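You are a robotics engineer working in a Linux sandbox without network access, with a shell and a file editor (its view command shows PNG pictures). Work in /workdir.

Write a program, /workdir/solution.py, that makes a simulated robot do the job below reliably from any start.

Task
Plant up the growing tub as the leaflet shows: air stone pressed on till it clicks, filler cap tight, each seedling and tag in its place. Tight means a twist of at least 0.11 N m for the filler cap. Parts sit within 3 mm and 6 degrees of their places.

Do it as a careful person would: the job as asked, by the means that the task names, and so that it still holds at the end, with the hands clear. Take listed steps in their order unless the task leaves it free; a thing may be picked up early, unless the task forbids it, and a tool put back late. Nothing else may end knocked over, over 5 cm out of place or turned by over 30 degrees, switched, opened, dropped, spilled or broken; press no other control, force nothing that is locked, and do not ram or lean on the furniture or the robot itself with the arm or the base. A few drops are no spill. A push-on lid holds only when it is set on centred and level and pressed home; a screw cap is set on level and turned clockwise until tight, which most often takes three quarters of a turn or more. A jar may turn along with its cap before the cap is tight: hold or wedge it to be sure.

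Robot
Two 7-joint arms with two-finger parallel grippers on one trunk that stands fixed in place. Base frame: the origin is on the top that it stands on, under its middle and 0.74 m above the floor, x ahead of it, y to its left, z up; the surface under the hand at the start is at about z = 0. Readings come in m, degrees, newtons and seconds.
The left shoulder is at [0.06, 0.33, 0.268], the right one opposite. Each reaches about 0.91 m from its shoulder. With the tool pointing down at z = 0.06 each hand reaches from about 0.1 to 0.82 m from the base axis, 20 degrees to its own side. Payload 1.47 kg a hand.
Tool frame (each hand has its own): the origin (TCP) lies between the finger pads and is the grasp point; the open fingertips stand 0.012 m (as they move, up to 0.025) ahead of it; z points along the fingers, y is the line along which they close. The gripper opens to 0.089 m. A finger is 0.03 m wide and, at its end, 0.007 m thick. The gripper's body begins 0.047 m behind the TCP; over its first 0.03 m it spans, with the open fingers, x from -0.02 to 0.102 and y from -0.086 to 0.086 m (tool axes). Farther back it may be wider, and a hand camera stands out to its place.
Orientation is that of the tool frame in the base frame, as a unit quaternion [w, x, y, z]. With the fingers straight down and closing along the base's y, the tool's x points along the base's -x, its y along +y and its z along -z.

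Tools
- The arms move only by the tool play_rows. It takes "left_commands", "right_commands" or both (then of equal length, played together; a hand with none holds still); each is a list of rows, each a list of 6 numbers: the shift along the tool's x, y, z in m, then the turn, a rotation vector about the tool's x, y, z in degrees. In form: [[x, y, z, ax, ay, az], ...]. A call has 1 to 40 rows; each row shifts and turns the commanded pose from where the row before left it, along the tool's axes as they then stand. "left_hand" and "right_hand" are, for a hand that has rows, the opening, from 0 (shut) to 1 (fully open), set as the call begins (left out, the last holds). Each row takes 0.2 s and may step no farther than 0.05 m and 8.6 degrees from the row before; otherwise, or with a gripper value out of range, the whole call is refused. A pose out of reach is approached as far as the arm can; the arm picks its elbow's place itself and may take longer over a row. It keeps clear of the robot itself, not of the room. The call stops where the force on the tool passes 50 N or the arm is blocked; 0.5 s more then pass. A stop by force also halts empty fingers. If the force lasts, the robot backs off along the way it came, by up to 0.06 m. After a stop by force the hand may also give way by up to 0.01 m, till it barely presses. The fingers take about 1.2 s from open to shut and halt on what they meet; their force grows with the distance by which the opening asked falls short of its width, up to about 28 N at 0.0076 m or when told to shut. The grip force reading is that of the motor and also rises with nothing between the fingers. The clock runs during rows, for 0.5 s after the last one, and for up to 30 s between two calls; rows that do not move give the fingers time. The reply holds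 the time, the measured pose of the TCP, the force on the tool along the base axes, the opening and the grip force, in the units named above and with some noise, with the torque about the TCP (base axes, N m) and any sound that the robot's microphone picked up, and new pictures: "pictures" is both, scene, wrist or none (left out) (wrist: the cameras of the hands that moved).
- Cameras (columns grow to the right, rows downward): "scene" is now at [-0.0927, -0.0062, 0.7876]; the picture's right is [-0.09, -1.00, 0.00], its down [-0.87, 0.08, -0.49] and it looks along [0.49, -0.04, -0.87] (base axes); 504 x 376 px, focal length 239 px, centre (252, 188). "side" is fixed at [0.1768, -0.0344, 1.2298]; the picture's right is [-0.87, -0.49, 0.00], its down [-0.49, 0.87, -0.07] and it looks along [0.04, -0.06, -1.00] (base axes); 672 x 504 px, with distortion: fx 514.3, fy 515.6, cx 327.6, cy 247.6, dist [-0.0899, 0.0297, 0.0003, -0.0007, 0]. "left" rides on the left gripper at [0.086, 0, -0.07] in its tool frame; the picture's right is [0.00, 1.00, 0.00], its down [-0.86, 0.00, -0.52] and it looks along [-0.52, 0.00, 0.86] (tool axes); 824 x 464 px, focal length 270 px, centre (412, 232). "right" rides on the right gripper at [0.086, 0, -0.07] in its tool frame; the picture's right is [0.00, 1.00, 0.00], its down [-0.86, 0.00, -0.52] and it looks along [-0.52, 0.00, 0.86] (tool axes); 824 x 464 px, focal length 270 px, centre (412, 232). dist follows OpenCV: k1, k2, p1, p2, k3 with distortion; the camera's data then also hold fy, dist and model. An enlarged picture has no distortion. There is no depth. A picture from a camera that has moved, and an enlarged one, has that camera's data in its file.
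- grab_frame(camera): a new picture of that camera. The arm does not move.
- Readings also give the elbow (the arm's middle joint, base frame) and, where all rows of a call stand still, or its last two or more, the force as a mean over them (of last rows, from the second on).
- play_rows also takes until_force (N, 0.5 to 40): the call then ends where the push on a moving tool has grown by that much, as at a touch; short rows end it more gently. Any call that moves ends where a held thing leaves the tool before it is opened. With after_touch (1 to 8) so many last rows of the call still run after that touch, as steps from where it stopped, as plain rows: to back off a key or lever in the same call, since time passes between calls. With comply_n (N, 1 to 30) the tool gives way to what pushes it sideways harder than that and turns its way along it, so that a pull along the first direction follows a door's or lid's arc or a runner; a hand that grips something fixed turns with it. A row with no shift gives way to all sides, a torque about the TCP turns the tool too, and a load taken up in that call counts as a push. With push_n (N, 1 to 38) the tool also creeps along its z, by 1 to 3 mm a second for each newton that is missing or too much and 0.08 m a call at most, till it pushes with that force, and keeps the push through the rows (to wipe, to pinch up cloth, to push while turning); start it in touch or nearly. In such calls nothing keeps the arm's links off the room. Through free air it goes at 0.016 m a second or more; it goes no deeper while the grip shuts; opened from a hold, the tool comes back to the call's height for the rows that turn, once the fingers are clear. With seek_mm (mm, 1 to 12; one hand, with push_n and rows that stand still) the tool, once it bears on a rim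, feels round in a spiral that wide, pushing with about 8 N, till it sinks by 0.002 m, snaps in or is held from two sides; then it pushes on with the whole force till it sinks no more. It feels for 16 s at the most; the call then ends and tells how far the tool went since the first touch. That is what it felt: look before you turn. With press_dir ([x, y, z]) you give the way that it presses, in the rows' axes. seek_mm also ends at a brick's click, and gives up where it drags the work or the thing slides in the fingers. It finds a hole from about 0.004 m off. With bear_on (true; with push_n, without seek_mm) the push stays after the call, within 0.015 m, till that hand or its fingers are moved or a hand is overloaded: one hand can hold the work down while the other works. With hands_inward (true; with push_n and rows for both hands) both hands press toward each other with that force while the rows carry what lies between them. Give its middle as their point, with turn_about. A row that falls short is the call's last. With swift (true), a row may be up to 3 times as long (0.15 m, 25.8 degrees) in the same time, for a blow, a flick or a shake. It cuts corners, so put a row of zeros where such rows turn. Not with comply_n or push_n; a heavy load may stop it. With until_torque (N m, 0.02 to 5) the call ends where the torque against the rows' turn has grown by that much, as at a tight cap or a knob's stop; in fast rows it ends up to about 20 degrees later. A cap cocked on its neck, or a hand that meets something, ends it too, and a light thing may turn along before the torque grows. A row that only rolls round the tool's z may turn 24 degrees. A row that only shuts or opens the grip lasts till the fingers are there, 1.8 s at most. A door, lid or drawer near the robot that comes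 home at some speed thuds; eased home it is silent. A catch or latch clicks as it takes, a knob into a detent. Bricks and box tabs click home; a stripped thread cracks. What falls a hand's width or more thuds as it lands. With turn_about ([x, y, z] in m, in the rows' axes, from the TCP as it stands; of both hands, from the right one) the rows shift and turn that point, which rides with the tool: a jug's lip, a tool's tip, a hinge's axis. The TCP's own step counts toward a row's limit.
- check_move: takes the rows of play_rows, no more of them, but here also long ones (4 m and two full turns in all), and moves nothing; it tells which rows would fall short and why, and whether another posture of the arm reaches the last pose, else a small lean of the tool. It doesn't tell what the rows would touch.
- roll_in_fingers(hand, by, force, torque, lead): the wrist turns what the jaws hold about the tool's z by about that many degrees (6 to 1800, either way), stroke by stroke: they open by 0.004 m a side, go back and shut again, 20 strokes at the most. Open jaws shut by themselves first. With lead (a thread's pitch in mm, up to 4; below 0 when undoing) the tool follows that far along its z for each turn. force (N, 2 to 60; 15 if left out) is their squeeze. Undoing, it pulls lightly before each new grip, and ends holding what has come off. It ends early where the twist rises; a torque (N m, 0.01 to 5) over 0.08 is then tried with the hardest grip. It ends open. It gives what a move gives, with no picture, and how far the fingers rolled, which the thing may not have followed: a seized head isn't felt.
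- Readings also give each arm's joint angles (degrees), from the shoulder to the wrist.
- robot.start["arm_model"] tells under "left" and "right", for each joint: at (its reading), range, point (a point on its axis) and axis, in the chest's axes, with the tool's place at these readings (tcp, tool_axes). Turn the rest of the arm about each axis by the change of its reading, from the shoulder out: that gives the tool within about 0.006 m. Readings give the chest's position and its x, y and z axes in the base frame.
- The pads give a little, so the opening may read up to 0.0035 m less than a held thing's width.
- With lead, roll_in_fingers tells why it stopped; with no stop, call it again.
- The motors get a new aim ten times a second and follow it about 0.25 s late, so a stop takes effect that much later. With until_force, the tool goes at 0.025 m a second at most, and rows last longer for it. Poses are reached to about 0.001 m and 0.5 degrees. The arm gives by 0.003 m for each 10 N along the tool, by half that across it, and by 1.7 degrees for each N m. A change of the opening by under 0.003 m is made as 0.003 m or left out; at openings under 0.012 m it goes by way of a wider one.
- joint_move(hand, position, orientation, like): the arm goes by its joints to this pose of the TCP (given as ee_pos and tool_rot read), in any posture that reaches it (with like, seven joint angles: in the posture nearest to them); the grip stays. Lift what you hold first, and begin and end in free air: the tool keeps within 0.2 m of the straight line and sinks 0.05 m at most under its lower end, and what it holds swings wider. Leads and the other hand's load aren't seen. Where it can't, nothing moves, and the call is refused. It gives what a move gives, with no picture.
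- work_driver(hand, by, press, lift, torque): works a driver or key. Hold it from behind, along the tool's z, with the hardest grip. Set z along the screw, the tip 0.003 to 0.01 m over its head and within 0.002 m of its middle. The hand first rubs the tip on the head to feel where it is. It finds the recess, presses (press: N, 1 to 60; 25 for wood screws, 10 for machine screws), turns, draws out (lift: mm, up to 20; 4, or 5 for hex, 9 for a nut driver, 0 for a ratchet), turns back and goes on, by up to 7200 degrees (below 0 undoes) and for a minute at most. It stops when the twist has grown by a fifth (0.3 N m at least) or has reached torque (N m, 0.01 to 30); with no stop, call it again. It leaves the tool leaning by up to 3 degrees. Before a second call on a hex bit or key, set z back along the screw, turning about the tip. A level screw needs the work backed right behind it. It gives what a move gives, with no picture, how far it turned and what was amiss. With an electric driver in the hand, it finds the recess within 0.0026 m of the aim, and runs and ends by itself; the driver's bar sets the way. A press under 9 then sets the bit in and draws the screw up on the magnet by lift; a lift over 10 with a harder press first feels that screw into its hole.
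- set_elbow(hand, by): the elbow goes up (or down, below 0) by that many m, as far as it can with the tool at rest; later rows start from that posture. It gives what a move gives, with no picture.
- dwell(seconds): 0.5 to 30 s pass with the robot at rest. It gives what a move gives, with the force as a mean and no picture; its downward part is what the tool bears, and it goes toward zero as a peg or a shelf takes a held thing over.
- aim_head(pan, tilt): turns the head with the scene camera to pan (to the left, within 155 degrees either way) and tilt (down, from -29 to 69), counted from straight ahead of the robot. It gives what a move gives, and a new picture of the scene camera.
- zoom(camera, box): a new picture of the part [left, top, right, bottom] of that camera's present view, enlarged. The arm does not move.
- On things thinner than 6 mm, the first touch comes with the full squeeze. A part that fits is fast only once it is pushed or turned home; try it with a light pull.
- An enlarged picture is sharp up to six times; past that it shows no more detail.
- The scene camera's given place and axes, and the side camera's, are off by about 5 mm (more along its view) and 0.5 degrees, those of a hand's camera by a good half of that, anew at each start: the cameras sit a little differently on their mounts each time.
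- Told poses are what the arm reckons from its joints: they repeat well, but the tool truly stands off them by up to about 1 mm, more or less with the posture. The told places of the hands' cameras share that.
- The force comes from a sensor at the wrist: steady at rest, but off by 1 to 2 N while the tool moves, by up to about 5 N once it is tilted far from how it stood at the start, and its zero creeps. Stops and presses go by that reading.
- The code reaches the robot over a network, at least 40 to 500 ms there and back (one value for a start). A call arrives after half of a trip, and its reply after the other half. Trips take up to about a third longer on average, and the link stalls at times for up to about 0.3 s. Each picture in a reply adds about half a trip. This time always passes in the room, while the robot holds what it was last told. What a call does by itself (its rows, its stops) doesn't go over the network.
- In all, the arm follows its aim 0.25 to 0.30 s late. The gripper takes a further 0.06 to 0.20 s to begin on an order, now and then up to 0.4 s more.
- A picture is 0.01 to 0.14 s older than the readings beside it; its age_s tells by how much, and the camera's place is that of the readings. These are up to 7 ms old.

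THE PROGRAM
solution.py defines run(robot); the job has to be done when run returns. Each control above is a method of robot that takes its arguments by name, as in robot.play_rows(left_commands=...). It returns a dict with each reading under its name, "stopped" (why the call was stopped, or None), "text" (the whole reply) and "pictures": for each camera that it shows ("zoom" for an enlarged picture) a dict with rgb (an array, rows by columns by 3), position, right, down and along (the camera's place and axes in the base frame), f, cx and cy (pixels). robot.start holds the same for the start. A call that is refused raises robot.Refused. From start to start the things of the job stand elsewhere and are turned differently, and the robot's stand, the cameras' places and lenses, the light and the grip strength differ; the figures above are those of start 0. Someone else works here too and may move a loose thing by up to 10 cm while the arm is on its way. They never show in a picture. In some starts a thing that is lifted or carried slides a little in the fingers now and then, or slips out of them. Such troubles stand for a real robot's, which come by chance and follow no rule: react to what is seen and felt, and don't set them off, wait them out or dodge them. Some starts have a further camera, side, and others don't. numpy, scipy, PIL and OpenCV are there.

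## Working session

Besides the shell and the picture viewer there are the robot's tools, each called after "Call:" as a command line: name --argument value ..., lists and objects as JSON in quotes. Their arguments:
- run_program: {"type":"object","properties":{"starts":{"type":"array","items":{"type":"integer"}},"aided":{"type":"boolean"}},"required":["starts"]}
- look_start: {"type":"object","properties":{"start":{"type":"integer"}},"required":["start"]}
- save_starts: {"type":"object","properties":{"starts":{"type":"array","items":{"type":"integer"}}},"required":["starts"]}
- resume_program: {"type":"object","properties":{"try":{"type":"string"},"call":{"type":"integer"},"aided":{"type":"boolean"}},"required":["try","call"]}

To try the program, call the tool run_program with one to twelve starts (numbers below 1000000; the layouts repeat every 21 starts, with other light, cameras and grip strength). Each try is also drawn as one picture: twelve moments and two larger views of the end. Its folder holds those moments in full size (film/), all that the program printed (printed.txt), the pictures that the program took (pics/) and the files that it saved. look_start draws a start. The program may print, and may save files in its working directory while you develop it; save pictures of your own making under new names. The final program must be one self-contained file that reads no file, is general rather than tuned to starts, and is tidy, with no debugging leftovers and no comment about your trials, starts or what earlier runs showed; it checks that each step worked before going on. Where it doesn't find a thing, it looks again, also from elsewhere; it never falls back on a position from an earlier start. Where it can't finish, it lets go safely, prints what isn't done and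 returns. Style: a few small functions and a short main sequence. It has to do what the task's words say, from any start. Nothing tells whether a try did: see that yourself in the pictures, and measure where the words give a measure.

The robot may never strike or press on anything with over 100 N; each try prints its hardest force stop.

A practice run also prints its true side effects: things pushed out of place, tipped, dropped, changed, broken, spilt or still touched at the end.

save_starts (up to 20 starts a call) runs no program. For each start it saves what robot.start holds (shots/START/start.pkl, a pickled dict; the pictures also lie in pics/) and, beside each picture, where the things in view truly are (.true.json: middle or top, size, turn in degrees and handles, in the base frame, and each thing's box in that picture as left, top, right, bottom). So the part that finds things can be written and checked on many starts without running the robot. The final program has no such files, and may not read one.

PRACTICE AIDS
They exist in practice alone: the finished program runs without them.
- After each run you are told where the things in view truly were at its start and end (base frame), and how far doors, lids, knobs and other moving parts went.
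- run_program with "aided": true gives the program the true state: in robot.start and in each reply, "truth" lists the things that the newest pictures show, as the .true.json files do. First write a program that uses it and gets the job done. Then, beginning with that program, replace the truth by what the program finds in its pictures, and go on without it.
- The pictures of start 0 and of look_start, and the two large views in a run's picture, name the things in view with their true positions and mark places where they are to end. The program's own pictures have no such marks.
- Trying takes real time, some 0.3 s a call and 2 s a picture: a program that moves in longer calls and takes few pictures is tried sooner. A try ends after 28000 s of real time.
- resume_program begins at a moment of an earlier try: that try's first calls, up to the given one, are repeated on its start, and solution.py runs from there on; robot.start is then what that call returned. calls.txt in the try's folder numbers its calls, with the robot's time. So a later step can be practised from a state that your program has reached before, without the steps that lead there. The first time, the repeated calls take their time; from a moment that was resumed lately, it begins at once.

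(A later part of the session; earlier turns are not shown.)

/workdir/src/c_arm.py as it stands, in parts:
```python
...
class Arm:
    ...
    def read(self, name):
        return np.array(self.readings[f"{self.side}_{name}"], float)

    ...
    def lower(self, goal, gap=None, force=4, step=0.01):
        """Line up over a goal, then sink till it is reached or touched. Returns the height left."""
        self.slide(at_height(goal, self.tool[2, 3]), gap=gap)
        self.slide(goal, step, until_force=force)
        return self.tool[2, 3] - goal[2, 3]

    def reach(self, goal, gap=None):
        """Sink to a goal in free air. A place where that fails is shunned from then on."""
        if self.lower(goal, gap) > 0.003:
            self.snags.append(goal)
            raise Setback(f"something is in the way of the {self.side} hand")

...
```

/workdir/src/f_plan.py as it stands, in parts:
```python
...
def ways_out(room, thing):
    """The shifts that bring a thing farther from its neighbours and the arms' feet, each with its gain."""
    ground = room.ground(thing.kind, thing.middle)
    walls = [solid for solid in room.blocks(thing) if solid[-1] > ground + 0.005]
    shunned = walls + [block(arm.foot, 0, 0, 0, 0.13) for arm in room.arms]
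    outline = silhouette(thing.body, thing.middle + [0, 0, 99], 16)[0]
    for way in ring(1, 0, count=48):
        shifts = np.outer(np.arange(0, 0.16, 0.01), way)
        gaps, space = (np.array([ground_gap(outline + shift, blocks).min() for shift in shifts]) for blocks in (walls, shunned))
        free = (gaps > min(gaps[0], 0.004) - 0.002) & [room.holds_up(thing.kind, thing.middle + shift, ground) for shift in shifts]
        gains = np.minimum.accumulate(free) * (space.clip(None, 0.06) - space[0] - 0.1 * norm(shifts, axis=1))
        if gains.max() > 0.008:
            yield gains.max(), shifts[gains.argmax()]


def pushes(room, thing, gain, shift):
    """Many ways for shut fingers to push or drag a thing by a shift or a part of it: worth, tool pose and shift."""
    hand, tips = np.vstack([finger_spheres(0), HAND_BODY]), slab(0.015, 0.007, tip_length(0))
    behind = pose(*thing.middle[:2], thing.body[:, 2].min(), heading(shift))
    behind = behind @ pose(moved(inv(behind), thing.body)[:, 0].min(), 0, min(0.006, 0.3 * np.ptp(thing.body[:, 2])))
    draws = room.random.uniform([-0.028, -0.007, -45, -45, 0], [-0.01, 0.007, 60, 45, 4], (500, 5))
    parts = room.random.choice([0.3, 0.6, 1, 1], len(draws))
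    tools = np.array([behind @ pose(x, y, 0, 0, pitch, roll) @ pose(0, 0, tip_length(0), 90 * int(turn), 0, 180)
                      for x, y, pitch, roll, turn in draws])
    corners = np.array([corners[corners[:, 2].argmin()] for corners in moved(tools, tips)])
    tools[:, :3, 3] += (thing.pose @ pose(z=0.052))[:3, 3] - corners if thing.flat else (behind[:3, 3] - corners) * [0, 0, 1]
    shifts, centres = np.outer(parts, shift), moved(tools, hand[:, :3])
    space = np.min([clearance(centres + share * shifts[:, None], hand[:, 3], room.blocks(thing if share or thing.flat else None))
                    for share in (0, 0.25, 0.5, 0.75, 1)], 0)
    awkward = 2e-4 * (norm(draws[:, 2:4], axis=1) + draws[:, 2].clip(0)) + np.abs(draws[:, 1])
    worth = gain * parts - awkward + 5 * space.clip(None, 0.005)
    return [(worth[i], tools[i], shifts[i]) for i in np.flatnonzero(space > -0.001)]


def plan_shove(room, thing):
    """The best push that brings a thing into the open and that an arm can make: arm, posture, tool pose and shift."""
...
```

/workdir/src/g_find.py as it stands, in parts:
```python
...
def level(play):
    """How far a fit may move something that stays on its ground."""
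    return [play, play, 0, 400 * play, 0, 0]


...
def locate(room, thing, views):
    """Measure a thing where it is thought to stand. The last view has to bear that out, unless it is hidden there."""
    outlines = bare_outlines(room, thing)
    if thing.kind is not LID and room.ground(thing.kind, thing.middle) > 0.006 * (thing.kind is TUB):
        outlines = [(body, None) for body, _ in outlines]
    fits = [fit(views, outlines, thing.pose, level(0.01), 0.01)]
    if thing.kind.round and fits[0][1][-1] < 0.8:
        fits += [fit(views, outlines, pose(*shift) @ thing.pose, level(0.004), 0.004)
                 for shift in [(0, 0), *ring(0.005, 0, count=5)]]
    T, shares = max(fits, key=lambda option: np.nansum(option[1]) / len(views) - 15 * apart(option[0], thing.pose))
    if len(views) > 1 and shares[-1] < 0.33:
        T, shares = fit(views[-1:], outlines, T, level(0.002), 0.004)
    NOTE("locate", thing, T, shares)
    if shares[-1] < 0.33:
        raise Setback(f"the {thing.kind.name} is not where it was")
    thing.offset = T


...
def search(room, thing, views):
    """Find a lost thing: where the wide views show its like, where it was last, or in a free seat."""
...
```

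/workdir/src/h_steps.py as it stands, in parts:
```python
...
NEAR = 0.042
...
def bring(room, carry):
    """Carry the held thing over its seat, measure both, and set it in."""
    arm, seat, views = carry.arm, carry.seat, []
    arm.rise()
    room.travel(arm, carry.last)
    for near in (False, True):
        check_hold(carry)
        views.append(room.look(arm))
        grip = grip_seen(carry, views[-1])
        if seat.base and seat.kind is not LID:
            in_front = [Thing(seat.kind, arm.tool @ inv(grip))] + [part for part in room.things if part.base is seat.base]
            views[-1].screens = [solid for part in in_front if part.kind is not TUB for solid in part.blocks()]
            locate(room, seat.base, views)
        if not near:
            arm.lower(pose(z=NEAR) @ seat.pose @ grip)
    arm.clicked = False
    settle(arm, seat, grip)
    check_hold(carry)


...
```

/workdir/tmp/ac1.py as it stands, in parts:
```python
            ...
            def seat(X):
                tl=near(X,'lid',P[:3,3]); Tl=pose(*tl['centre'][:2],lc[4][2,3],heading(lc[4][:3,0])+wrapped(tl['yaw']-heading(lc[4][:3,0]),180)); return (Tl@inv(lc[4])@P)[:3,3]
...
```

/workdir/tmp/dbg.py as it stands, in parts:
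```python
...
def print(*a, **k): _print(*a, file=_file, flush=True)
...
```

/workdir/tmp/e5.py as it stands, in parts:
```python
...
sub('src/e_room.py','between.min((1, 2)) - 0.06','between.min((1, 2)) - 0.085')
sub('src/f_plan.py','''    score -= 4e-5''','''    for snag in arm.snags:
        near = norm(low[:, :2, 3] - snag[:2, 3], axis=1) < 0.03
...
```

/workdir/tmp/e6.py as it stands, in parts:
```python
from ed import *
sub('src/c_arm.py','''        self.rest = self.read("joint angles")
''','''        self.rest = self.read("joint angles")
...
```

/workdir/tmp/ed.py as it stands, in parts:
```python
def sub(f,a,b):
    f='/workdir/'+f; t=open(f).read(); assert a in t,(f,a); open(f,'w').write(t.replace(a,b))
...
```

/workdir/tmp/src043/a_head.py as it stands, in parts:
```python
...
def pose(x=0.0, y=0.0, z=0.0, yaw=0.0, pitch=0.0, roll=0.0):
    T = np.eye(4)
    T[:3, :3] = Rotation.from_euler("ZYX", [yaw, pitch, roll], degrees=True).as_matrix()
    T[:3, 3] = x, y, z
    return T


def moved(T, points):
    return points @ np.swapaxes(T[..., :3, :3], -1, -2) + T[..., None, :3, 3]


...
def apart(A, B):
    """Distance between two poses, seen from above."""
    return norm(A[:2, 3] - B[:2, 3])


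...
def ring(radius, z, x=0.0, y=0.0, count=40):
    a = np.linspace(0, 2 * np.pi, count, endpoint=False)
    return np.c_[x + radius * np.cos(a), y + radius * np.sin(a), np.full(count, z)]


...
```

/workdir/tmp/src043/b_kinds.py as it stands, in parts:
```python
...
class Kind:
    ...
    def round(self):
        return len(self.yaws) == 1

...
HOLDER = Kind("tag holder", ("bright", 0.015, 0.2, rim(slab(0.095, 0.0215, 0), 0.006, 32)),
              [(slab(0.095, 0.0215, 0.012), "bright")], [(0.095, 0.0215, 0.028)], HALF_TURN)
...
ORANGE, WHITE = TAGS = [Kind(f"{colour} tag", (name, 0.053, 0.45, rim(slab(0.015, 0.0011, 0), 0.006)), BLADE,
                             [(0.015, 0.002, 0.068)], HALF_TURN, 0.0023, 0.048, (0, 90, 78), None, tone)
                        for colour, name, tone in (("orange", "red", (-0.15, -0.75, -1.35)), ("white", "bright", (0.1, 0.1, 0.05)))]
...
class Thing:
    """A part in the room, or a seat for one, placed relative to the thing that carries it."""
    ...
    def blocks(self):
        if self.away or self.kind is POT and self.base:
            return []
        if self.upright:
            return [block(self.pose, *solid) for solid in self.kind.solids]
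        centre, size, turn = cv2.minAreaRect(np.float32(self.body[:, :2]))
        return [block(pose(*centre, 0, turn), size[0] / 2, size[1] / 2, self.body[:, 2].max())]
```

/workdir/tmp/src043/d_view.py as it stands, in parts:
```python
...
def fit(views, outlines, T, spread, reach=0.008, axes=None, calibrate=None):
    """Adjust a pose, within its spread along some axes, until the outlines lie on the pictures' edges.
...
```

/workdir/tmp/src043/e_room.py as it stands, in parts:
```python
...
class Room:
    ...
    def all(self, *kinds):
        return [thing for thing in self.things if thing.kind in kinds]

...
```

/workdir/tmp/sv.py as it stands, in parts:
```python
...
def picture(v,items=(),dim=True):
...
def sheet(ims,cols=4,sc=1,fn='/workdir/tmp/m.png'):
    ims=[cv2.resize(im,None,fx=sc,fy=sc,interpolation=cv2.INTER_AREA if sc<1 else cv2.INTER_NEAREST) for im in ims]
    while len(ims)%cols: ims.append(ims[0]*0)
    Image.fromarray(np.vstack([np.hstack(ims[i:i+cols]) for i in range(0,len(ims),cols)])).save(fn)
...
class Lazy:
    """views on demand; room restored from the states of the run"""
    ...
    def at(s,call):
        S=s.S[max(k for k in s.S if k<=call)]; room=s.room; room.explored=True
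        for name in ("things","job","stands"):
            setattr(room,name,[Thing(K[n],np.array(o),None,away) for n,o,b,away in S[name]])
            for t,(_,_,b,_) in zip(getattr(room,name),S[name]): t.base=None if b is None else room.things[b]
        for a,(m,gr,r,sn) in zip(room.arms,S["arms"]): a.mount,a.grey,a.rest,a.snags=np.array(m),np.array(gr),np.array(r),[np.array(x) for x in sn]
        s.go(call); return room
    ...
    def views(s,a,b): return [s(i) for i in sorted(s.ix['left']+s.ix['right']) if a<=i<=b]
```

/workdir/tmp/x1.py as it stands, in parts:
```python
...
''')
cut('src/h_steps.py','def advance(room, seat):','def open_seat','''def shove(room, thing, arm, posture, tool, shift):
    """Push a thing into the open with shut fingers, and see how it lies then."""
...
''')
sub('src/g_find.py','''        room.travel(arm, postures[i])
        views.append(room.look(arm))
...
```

```bash
cd /workdir; for s in 63 65 68 72; do echo == $s; grep -E "SETBACK|CARRY|SHOVE|DROP|GAVE|identify|CLEAR|FORCED|left the|Error" runs/044_start$s/notes.txt | cut -c1-140; done
```

```text
== 63
DROP [ 0.37  -0.256  0.152]
[126] identify orange tag d=[ 0.5 -0.4  0. ] 0.5/0.0 ERR=[ 0.5 -0.4  0. ] tilt 0 yaw 0.5 0.96 6 
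[126] CARRY orange tag right 0.0 -> 0.0 lean 0.0 0.0 13.44 26.0
DROP [ 0.44  -0.206  0.152]
[237] identify net pot d=[-0.1  0.3  0. ] -0.4/0.0 ERR=[-0.3  0.1  0. ] tilt 0 1.0 6 
[260] identify orange tag d=[-2.5 -2.9  1.1] 179.5/90.0 ERR=[-0.2  1.1  0.1] tilt 90 yaw -0.5 0.87 6 
FORCED -1
SETBACK no hand can take the orange tag to its place
[301] identify orange tag d=[ 0.  -0.2  0. ] -0.0/90.0 ERR=[-0.2  0.9  0.1] tilt 90 yaw -0.5 0.94 6 
SETBACK no hand can take the orange tag to its place
[342] identify orange tag d=[-0.2  0.2  0. ] -0.0/90.0 ERR=[-0.4  1.   0.1] tilt 90 yaw -0.6 0.87 6 
[364] identify orange tag d=[-207.5  539.1   96.4] -180.0/0.0 ERR=[-208.   506.   130.5] tilt 90 yaw 0.0 0 6 
[386] identify orange tag d=[0.4 0.2 0. ] -0.0/90.0 ERR=[0.3 1.1 0.1] tilt 90 yaw -0.6 0.98 6 
SETBACK no hand can take the orange tag to its place
    identify(room, thing, places[:7])
  File "solution.py", line 1168, in identify
    if len(LOG) > LIMIT: raise SystemError('call limit')
SystemError: call limit
== 65
DROP [ 0.55  -0.268  0.152]
[124] identify orange tag d=[33.  -2.9  5.9] 161.7/77.6 ERR=[-0.3 -0.7  0.2] tilt 77 yaw -18.3 0.94 6 
[124] CARRY orange tag right 77.62 -> 0.0 lean 24.29 53.59 1.8 26.0
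[168] identify orange tag d=[ 0.7  0.9 -1.5] 0.3/0.8 ERR=[-0.5 -0.  -1.5] tilt 0 yaw 0.4 0.91 6 tag holder
DROP [ 0.55  -0.278  0.152]
[227] identify orange tag d=[-1.   0.5  0. ] 0.8/0.0 ERR=[ 0.  -0.5  0. ] tilt 0 yaw 0.8 0.9 6 
[227] CARRY orange tag right 0.0 -> 0.0 lean 24.0 24.0 9.75 26.0
DROP [ 0.55  -0.278  0.152]
[309] identify white tag d=[18.5  0.4  6.8] -179.0/78.0 ERR=[-0.8 -0.2  0.9] tilt 77 yaw -0.0 1.01 6 
[309] CLEAR purple seedling [ 0.6   -0.443] 14.36
[332] SHOVE white tag right [0.0122 0.0159 0.    ] -1000
[360] identify white tag d=[-12.3 -16.4   0. ] -0.0/78.0 ERR=[-0.8  0.3  0.9] tilt 77 yaw -0.0 0.95 6 
[360] SHOVE white tag right [ 0.0424 -0.0424  0.    ] -1000
[388] identify white tag d=[-43.4  37.5  -5.7] 91.9/90.0 ERR=[-1.5 -0.1  0.1] tilt 90 yaw -0.1 1.0 6 
FORCED -0.007803171339165429
[388] SHOVE white tag right [ 0.0483 -0.0129  0.    ] -500.0
[417] identify white tag d=[1.1 1.6 0. ] 0.0/90.0 ERR=[-0.6 -0.4  0.1] tilt 90 yaw 0.3 0.98 6 
[417] CARRY white tag right 90.0 -> 90.0 lean 24.0 24.0 -7.77 26.0
    if len(LOG) > LIMIT: raise SystemError('call limit')
SystemError: call limit
    if len(LOG) > LIMIT: raise SystemError('call limit')
SystemError: call limit
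== 68
DROP [ 0.43  -0.282  0.152]
[127] identify orange tag d=[-88.7 -76.8   1.1] 178.8/90.0 ERR=[0.1 0.2 0.1] tilt 90 yaw -0.2 1.01 6 
FORCED -0.007995714900134407
[127] CLEAR purple seedling [ 0.55  -0.422] 12.13
[150] CARRY orange tag right 90.0 -> 90.0 lean 12.0 12.0 -8.0 26.0
[197] identify orange tag d=[ 0.2 -0.4 -1. ] -0.0/90.0 ERR=[-0.6 -0.1  0.1] tilt 90 yaw -0.5 1.08 6 
[197] CARRY orange tag right 90.0 -> 0.0 lean 36.0 54.0 -3.84 26.0
[246] identify orange tag d=[19.8  0.3  3.4] -179.6/101.9 ERR=[ 0.9 -0.5  0.4] tilt 101 yaw 0.3 0.95 6 
[246] CARRY orange tag right 101.86 -> 90.0 lean 12.0 23.87 -8.61 26.0
[292] identify orange tag d=[-2.2  1.4 -1. ] -0.0/90.0 ERR=[-0.5  0.4  0.1] tilt 90 yaw -0.2 1.02 6 
[292] CARRY orange tag right 90.0 -> 0.0 lean 36.0 54.0 -4.47 26.0
     [307] t=691.7 joint_move the held thing left the tool; the commanded p ['heard: thud']
SETBACK something slipped out of the right hand
[349] identify orange tag d=[   7.7  -22.7 -267.3] 20.1/90.0 ERR=[-0.2 -0.3  0.1] tilt 90 yaw -0.3 0.99 6 
[349] CLEAR net pot [ 0.575 -0.547] 14.32
[372] CARRY orange tag right 90.0 -> 90.0 lean 12.0 12.0 -13.2 26.0
     [385] t=881.7 play_rows the held thing left the tool; the commanded p []
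SETBACK something slipped out of the right hand
    identify(room, thing, places[:7])
  File "solution.py", line 1168, in identify
    if len(LOG) > LIMIT: raise SystemError('call limit')
SystemError: call limit
== 72
DROP [ 0.44  -0.354  0.152]
[127] identify net pot d=[-4.   2.3 -0. ] 1.5/0.0 ERR=[0.9 0.3 0. ] tilt 0 0.92 6 
[148] identify orange tag d=[-2.1 -3.2  1.1] -179.8/90.0 ERR=[0.8 1.8 0.1] tilt 90 yaw 0.2 0.93 6 
FORCED -0.010745524340115244
[148] CLEAR purple seedling [ 0.3   -0.439] 14.33
[171] CARRY orange tag right 90.0 -> 90.0 lean 12.0 12.0 -10.64 13.0
[217] identify orange tag d=[ 2.8  2.9 -1. ] -0.0/90.0 ERR=[0.8 1.6 0.1] tilt 90 yaw 0.5 0.94 6 
[217] CARRY orange tag right 90.0 -> 0.0 lean 36.0 54.0 -6.49 26.0
[275] identify orange tag d=[0. 0. 0.] 0.0/0.0 ERR=[-1.3  0.4  0. ] tilt 3 yaw 0.6 0.99 6 tag holder
DROP [ 0.44  -0.334  0.152]
[335] identify net pot d=[-0.2  0.5  0. ] -0.0/0.0 ERR=[1.2 0.9 0. ] tilt 0 0.98 6 
[357] identify net pot d=[-0.  -0.3  0. ] 0.2/0.0 ERR=[ 0.8 -0.   0. ] tilt 0 0.98 6 
[378] identify orange tag d=[-0.1  1.3  1.1] 1.2/90.0 ERR=[0.7 0.4 0.1] tilt 90 yaw 0.2 1.03 6 
FORCED -0.02204432823225865
[378] SHOVE orange tag right [-0.029   0.0078  0.    ] -500.0
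[407] identify orange tag d=[-0.4 -0.1  0. ] 0.0/90.0 ERR=[ 0.1 -0.1  0.1] tilt 90 yaw -0.5 1.06 6 
[407] CARRY orange tag right 90.0 -> 90.0 lean 12.0 12.0 -9.27 26.0
    if len(LOG) > LIMIT: raise SystemError('call limit')
SystemError: call limit
    if len(LOG) > LIMIT: raise SystemError('call limit')
SystemError: call limit
```

```bash
cd /workdir && awk '/^\[197\] CARRY/,/^\[246\] CARRY/' runs/044_start68/notes.txt | cut -c1-150; awk '/^\[372\] CARRY/,/SETBACK/' runs/044_start68/notes.txt | cut -c1-150; awk '/^\[217\] CARRY/,/^\[275\] id/' runs/044_start72/notes.txt | cut -c1-150 | grep -v "force on"; cat > tmp/q11.py <<'E'
import sys; sys.path.insert(0,'/workdir/tmp')
from q6 import *
Z=Lazy('044_start63'); room=Z.at(260); tag=[t for t in room.all(*TAGS) if t.flat][0]
print(tag.middle, moved(inv(room.things[0].pose),moved(tag.pose,np.array([[0,0,0],[0,0,.052]]))))
W=list(ways_out(room,tag)); print(len(W),[(round(float(g),3),s[:2].round(2).tolist()) for g,s in W][::3])
print([len(pushes(room,tag,*w)) for w in W])
V=Z.views(240,260); sheet([picture(v,[(ORANGE.outlines,tag.pose)],False) for v in V[-4:-2]],2)
E
python3 tmp/q11.py
```

```text
[197] CARRY orange tag right 90.0 -> 0.0 lean 36.0 54.0 -3.84 26.0
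[202] locate orange tag d=[-0.8  0.2  0. ] -0.0/90.0 ERR=[-1.4  0.1  0.1] tilt 90 yaw -0.5 [0.9167]
[205] locate orange tag d=[ 0.4 -0.   0. ] 0.0/90.0 ERR=[-1.   0.   0.1] tilt 90 yaw -0.5 [0.9083 0.825 ]
[214] in hand orange tag d=[-0.2 -0.6  0.7] 0.8/1.2 ERR=[-0.9  0.1  1.1] tilt 1 yaw 0.7 [0.8276]
[214] locate tag holder d=[0. 0. 0.] 0.0/0.0 [nan]
[217] in hand orange tag d=[ 0.1 -0.4  1. ] 0.5/1.3 ERR=[-1.9 -0.1  0.9] tilt 1 yaw 0.3 [0.8295]
[217] locate tag holder d=[10.2  0.9  0. ] 0.2/0.0 [   nan 0.5699]
     [219] t=461.9 play_rows the force on the tool changed by as much as w []
[219] short orange tag d=[-0.4  0.1  1.4] 0.3/0.1
[220] short orange tag d=[-0.2 -0.   1.2] 0.2/0.1
[225] check orange tag d=[0. 0. 0.] -0.0/0.0 ERR=[-39.7  -0.6  38. ] tilt 101 yaw 0.1 -0.0
[246] identify orange tag d=[19.8  0.3  3.4] -179.6/101.9 ERR=[ 0.9 -0.5  0.4] tilt 101 yaw 0.3 0.95 6 
[246] CARRY orange tag right 101.86 -> 90.0 lean 12.0 23.87 -8.61 26.0
[372] CARRY orange tag right 90.0 -> 90.0 lean 12.0 12.0 -13.2 26.0
[376] locate orange tag d=[-0.6  0.9  0. ] 0.0/90.0 ERR=[-0.7  0.5  0.1] tilt 90 yaw -0.3 [0.8846]
[379] locate orange tag d=[0. 0. 0.] 0.0/90.0 ERR=[-0.7  0.6  0.1] tilt 90 yaw -0.3 [0.8846 0.8515]
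     [385] t=881.7 play_rows the held thing left the tool; the commanded p []
SETBACK something slipped out of the right hand
[217] CARRY orange tag right 90.0 -> 0.0 lean 36.0 54.0 -6.49 26.0
[221] locate orange tag d=[-0.5 -0.4  0. ] 0.0/90.0 ERR=[0.4 1.3 0.1] tilt 90 yaw 0.6 [0.913]
[224] locate orange tag d=[-0.1 -0.1  0. ] -0.0/90.0 ERR=[0.3 1.2 0.1] tilt 90 yaw 0.6 [0.913 1.   ]
[233] in hand orange tag d=[ 4.5 -0.   0. ] -0.1/6.5 ERR=[-1.8 -0.4  1. ] tilt 4 yaw -0.1 [0.8242]
[233] locate tag holder d=[-2.4 -1.3  0. ] -0.5/0.0 [1.]
[236] in hand orange tag d=[ 0.2  0.2 -3. ] 0.4/4.3 ERR=[-3.7 -0.6 -1. ] tilt 2 yaw -0.3 [0.7912]
[236] locate tag holder d=[-0.6  0.   0. ] 0.0/0.0 [1. 1.]
[238] short orange tag d=[-0.4 -0.3 12.7] -0.3/0.1
[239] short orange tag d=[ 0.3 -0.4 12.5] -0.1/0.6
[242] short orange tag d=[ 0.1  1.  12.7] -0.1/0.6
[243] short orange tag d=[ 1.4  0.8 12.7] -0.0/0.7
[246] short orange tag d=[ 0.1 -1.8 12.9] -0.0/0.1
[247] short orange tag d=[ 3.  -2.2 12.6] 0.1/0.7
[250] short orange tag d=[-1.1  0.7 -1.3] 0.1/0.2
[254] check orange tag d=[-1.3 -1.  -0. ] -1.4/3.1 ERR=[-2.3 -1.2 -0.1] tilt 3 yaw -0.9 0.85
[275] identify orange tag d=[0. 0. 0.] 0.0/0.0 ERR=[-1.3  0.4  0. ] tilt 3 yaw 0.6 0.99 6 tag holder
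[ 0.438 -0.175  0.001] [[0.141 0.141 0.001]
 [0.09  0.133 0.001]]
0 []
[]
```

View /workdir/tmp/m.png

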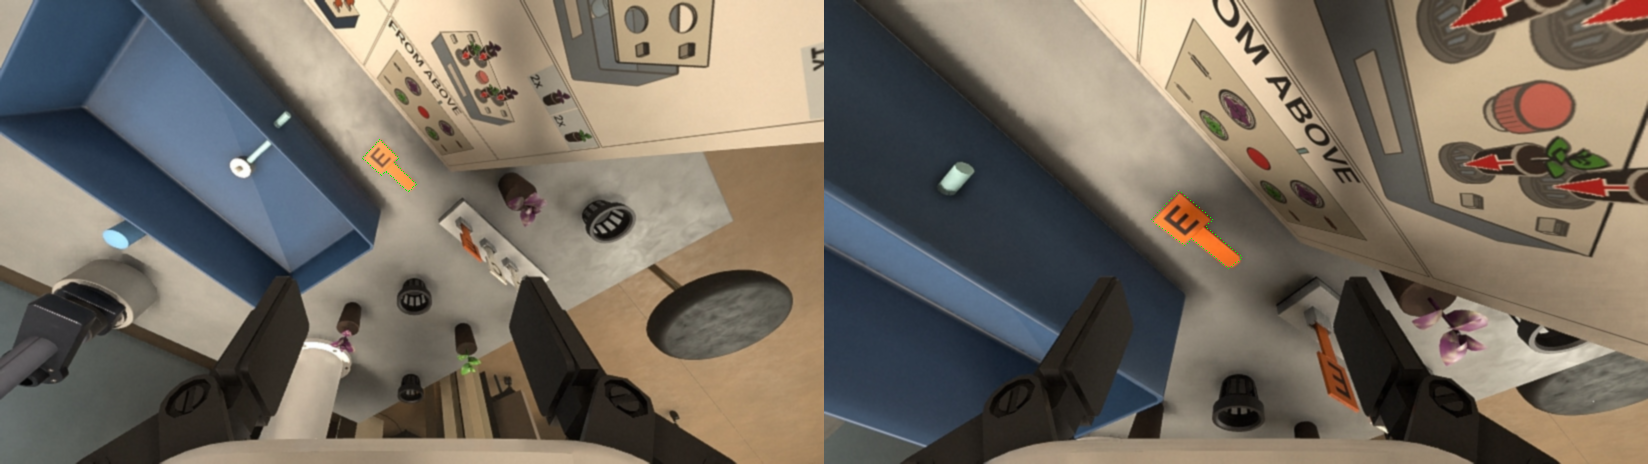

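```bash
cd /workdir && python3 - <<'E'
import sys; sys.path.insert(0,'tmp')
from ed import *
sub('src/g_find.py','''    if thing.kind.round and fits[0][1][-1] < 0.8:
        fits += [fit(views, outlines, pose(*shift) @ thing.pose, level(0.004), 0.004)
                 for shift in [(0, 0), *ring(0.005, 0, count=5)]]
''','''    if fits[0][1][-1] < 0.8:
        fits += [fit(views, outlines, pose(*shift) @ thing.pose, level(0.004), 0.004)
                 for shift in [(0, 0), *ring(0.005, 0, count=5 * thing.kind.round)]]
''')
sub('src/f_plan.py','np.arange(0, 0.16, 0.01), way)','np.arange(0, 0.32 if thing.flat else 0.16, 0.01), way)')
sub('src/f_plan.py','space[0] - 0.1 * norm(shifts, axis=1))','space[0] - 0.016 * np.linspace(0, 1, len(shifts)))')
sub('src/f_plan.py','for share in (0, 0.25, 0.5, 0.75, 1)], 0)','for share in np.linspace(0, 1, 2 + int(norm(shift) / 0.03))], 0)')
E
cat > tmp/q12.py <<'E'
import sys; sys.path.insert(0,'/workdir/tmp')
from q6 import *
import sv
Z=Lazy('044_start68'); room=Z.at(214); h=room.all(HOLDER)[0]; views=[]; ims=[]
sv.NOTE=lambda w,t,T,sh: print(w,((T-t.pose)[:2,3]*1e3).round(1),sh)
for i in (214,217):
    v=Z(i); views.append(v); held=[T for k,w,n,T0,T in Z.N if k==i and w=='in hand'][0]
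    v.screens=[s for p in [Thing(ORANGE,held)]+[p for p in room.things if p.base is h and not(p.kind is ORANGE and apart(p.pose,held)<.02)] for s in p.blocks()]
    ims.append(picture(v,[(HOLDER.outlines,h.pose)])); locate(room,h,views)
sheet(ims,2)
Z=Lazy('044_start63'); room=Z.at(260); tag=[t for t in room.all(*TAGS) if t.flat][0]
W=list(ways_out(room,tag)); print(len(W),[(round(float(g),3),s[:2].round(2).tolist()) for g,s in W][::3])
print([len(pushes(room,tag,*w)) for w in W]); p=plan_shove(room,tag); print(p and p[3])
E
python3 tmp/q12.py;  (timeout 300 python3 tmp/q6.py 0 > tmp/a.txt 2>&1 &) ; timeout 300 python3 tmp/q6.py 1 > tmp/b.txt 2>&1; sleep 5; cat tmp/a.txt tmp/b.txt | tr ' ' '\n' | grep '(' | sort | uniq -c | tr '\n' ' '
```

```text
locate [0. 0.] [nan]
locate [-2.1  0.8] [  nan 0.907]
0 []
[]
None
      1 BAD(0,0,x)       1 BAD(4,x)       1 BAD(x)       2 BADL(x)       4 ok(10)       2 ok(11)       1 ok(12)       1 ok(15)       1 ok(16)       1 ok(19)       1 ok(2,19,6)       2 ok(3)       2 ok(4)       6 ok(5)       6 ok(6)       8 ok(7)       3 ok(8)       6 ok(9)       1 okL(1,10)       1 okL(11)       1 okL(4)       2 okL(5)       1 okL(7)       2 okL(8) 
```

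View /workdir/tmp/m.png

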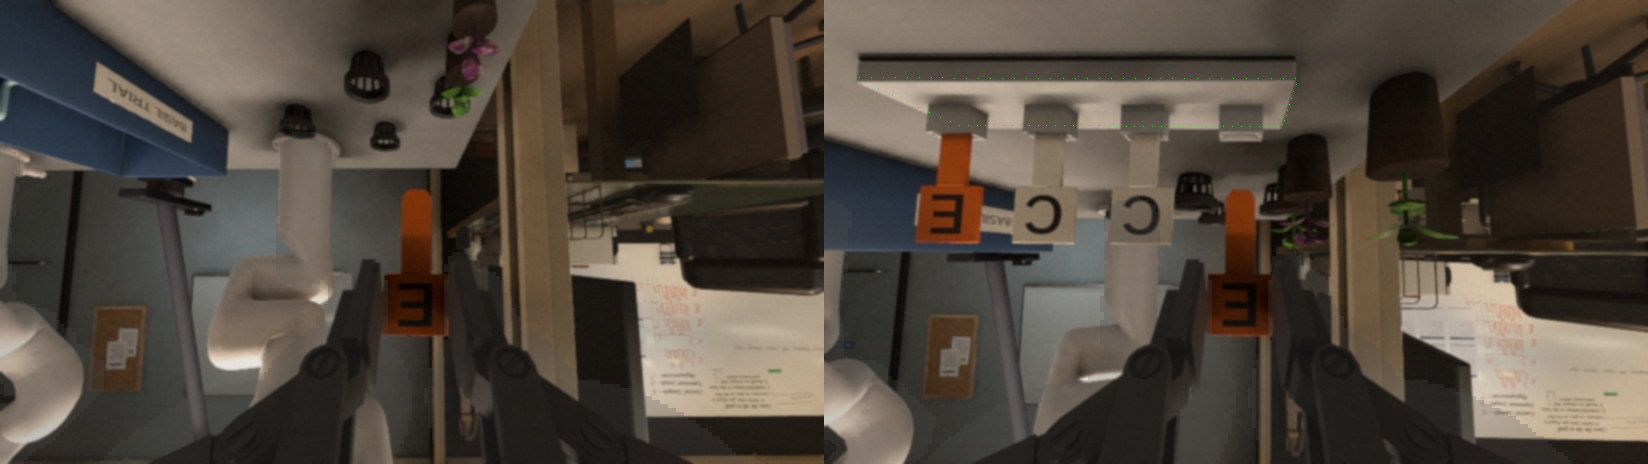

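```bash
cd /workdir && python3 - <<'E'
import glob,re
for d in sorted(glob.glob('/workdir/runs/04[023]_start*')):
    L=open(d+'/notes.txt').read().split('\n')
    for i,l in enumerate(L):
        if 'does not go into' in l and 'tag' not in l and 'lid' not in l:
            j=max(k for k in range(i) if 'CARRY' in L[k]); print('==',d[-12:],L[j][:90])
            seg=[x for x in L[j+1:i] if 'force on' not in x]
            for x in seg[2:8]: print('   ',x[:125])
            print('    z:',[re.search(r'd=\[(.*?)\]',x)[1].split()[-1] for x in seg if 'short' in x])
            for x in [x for x in L[i+1:] if 'identify' in x or 'CARRY' in x or 'SETBACK' in x][:3]: print('  >',x[:125])
E
```

```text
== 043_start105 [603] CARRY net pot right 0.0 -> 0.0 lean 36.0 36.0 5.75 26.0
    [617] in hand net pot d=[-2.2 -0.7 -3.1] -0.0/0.2 ERR=[-2.  -1.5 -3. ] tilt 0 [0.6622]
    [620] in hand net pot d=[-1.8 -0.5  0. ] -0.0/0.5 ERR=[-1.8 -1.1 -0.6] tilt 0 [0.9333]
    [622] short net pot d=[  0.6   0.1 113.6] 0.5/0.3
    [625] short net pot d=[  2.1  -0.4 113.9] -0.0/0.2
    [628] short net pot d=[ -1.8   0.  106.3] -0.0/0.3
    [631] short net pot d=[  1.4   2.1 108.4] 0.2/0.4
    z: ['113.6', '113.9', '106.3', '108.4', '101.7', '101.', '97.2', '22.3', '-0.1']
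  > [695] identify purple seedling d=[-2.8 -0.4 -0. ] -0.0/0.0 ERR=[-1.1 -0.2  0. ] tilt 0 1.03 6 
  > [716] identify net pot d=[-1.1 -2.8  0. ] -9.7/0.0 ERR=[-1.1 -0.4  0. ] tilt 0 0.97 6 
  > [731] identify net pot d=[-0.2  0.3  0.1] -0.4/0.0 ERR=[-0.9  0.7  0. ] tilt 0 1.0 4 
== /043_start99 [1055] CARRY green seedling left 0.0 -> 0.0 lean 0.0 0.0 12.66 26.0
    [1069] in hand green seedling d=[-0.3  0.1  4.2] 0.0/0.3 ERR=[-0.4 -0.1 -1.5] tilt 0 [0.8876]
    [1069] locate lid d=[-0.3 -0.9  0. ] 0.2/0.0 ERR=[ 0.7  0.1 -0. ] tilt 0 yaw 0.6 [1.]
    [1072] in hand green seedling d=[-0.4 -0.1  4.2] -0.0/0.4 ERR=[-0.1  0.1 -1.1] tilt 0 [0.8876]
    [1072] locate lid d=[-0.2  0.1  0. ] 0.1/0.0 ERR=[ 0.6  0.1 -0. ] tilt 0 yaw 0.7 [1.     0.9359]
    [1074] short green seedling d=[ 0.2 -0.6  5.6] -0.2/0.2
    [1075] short green seedling d=[ 0.8 -1.5  5.3] -0.2/0.1
    z: ['5.6', '5.3', '5.4', '5.4', '5.4', '5.4', '5.4', '5.3', '5.3', '5.4', '5.4', '5.5', '5.5', '5.5', '5.3', '-1.3']
  > [1155] identify green seedling d=[-1.6  1.1  5.1] 2.4/0.0 ERR=[ 0.3 -0.6 -0. ] tilt 0 1.06 6 
  > [1177] identify net pot d=[0. 0. 0.] -0.0/0.0 ERR=[-0.7 -0.9 -0. ] tilt 0 0.96 6 lid
  > [1177] CARRY green seedling left 0.0 -> 0.0 lean 0.0 0.0 12.67 26.0
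```

```bash
cd /workdir && python3 - <<'E'
import sys; sys.path.insert(0,'tmp')
from ed import *
sub('src/c_arm.py','def reach(self, goal, gap=None):','def reach(self, goal, gap=None, slack=0.003):')
sub('src/c_arm.py','if self.lower(goal, gap) > 0.003:','if self.lower(goal, gap) > slack:')
sub('src/h_steps.py','arm.lower(pose(z=NEAR) @ seat.pose @ grip)','arm.reach(pose(z=NEAR) @ seat.pose @ grip, slack=0.02)')
E
cat build.sh; cat tmp/final.py; sh build.sh; tail -3 solution.py | cut -c1-100; python3 -m pyflakes solution.py 2>&1 | head; python3 - <<'E'
# how often would the stricter approach have raised in earlier runs: early stops on the way to the near pose
import glob,re
n=0;t=0
for d in sorted(glob.glob('/workdir/runs/04[0234]_start*')):
    L=open(d+'/notes.txt').read().split('\n')
    for i,l in enumerate(L):
        if 'in hand' in l:
            t+=1
            for x in L[i+1:i+3]:
                m=re.match(r'\s+\[(\d+)\].*force on',x)
                if m and int(m[1])==int(l[1:l.index(']')])+2 and any('in hand' in y for y in L[i+2:i+5]) and not any('short' in y for y in L[i+1:i+4]): n+=1; print(d[-12:],l[:60])
print(n,t)
E
pgrep -af python | head
```

```text
cd /workdir; cat src/*.py tmp/dbg.py > solution.py; python3 -m py_compile solution.py && wc -l solution.py
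"""Build the clean solution from src."""
import glob, re, ast, sys
text = "".join(open(f).read() for f in sorted(glob.glob('/workdir/src/*.py')))
lines = [l for l in text.split("\n") if not re.match(r'\s*(NOTE\(|REC\.)', l)]
text = "\n".join(lines).replace('print("SETBACK", setback)', 'print(f"Setback: {setback}.")')
ast.parse(text)
assert not re.search(r'NOTE|REC\b|SETBACK', text)
open(sys.argv[1] if len(sys.argv) > 1 else '/workdir/solution.py', 'w').write(text)
print(len(text.split("\n")), "lines; longest", max(map(len, text.split("\n"))))
1594 solution.py
        for t, (_, _, b, _) in zip(getattr(room, name), S[name]): t.base = None if b is None else ro
    for a, (m, gr, r, sn) in zip(room.arms, S["arms"]): a.mount, a.grey, a.rest, a.snags = np.array(
    return room
python3.13: No module named pyflakes
/040_start76 [224] in hand net pot d=[ 1.4 -4.3 -5.9] -0.0/0.3 ERR=[ 0.7 
043_start105 [617] in hand net pot d=[-2.2 -0.7 -3.1] -0.0/0.2 ERR=[-2.  
2 1250
```

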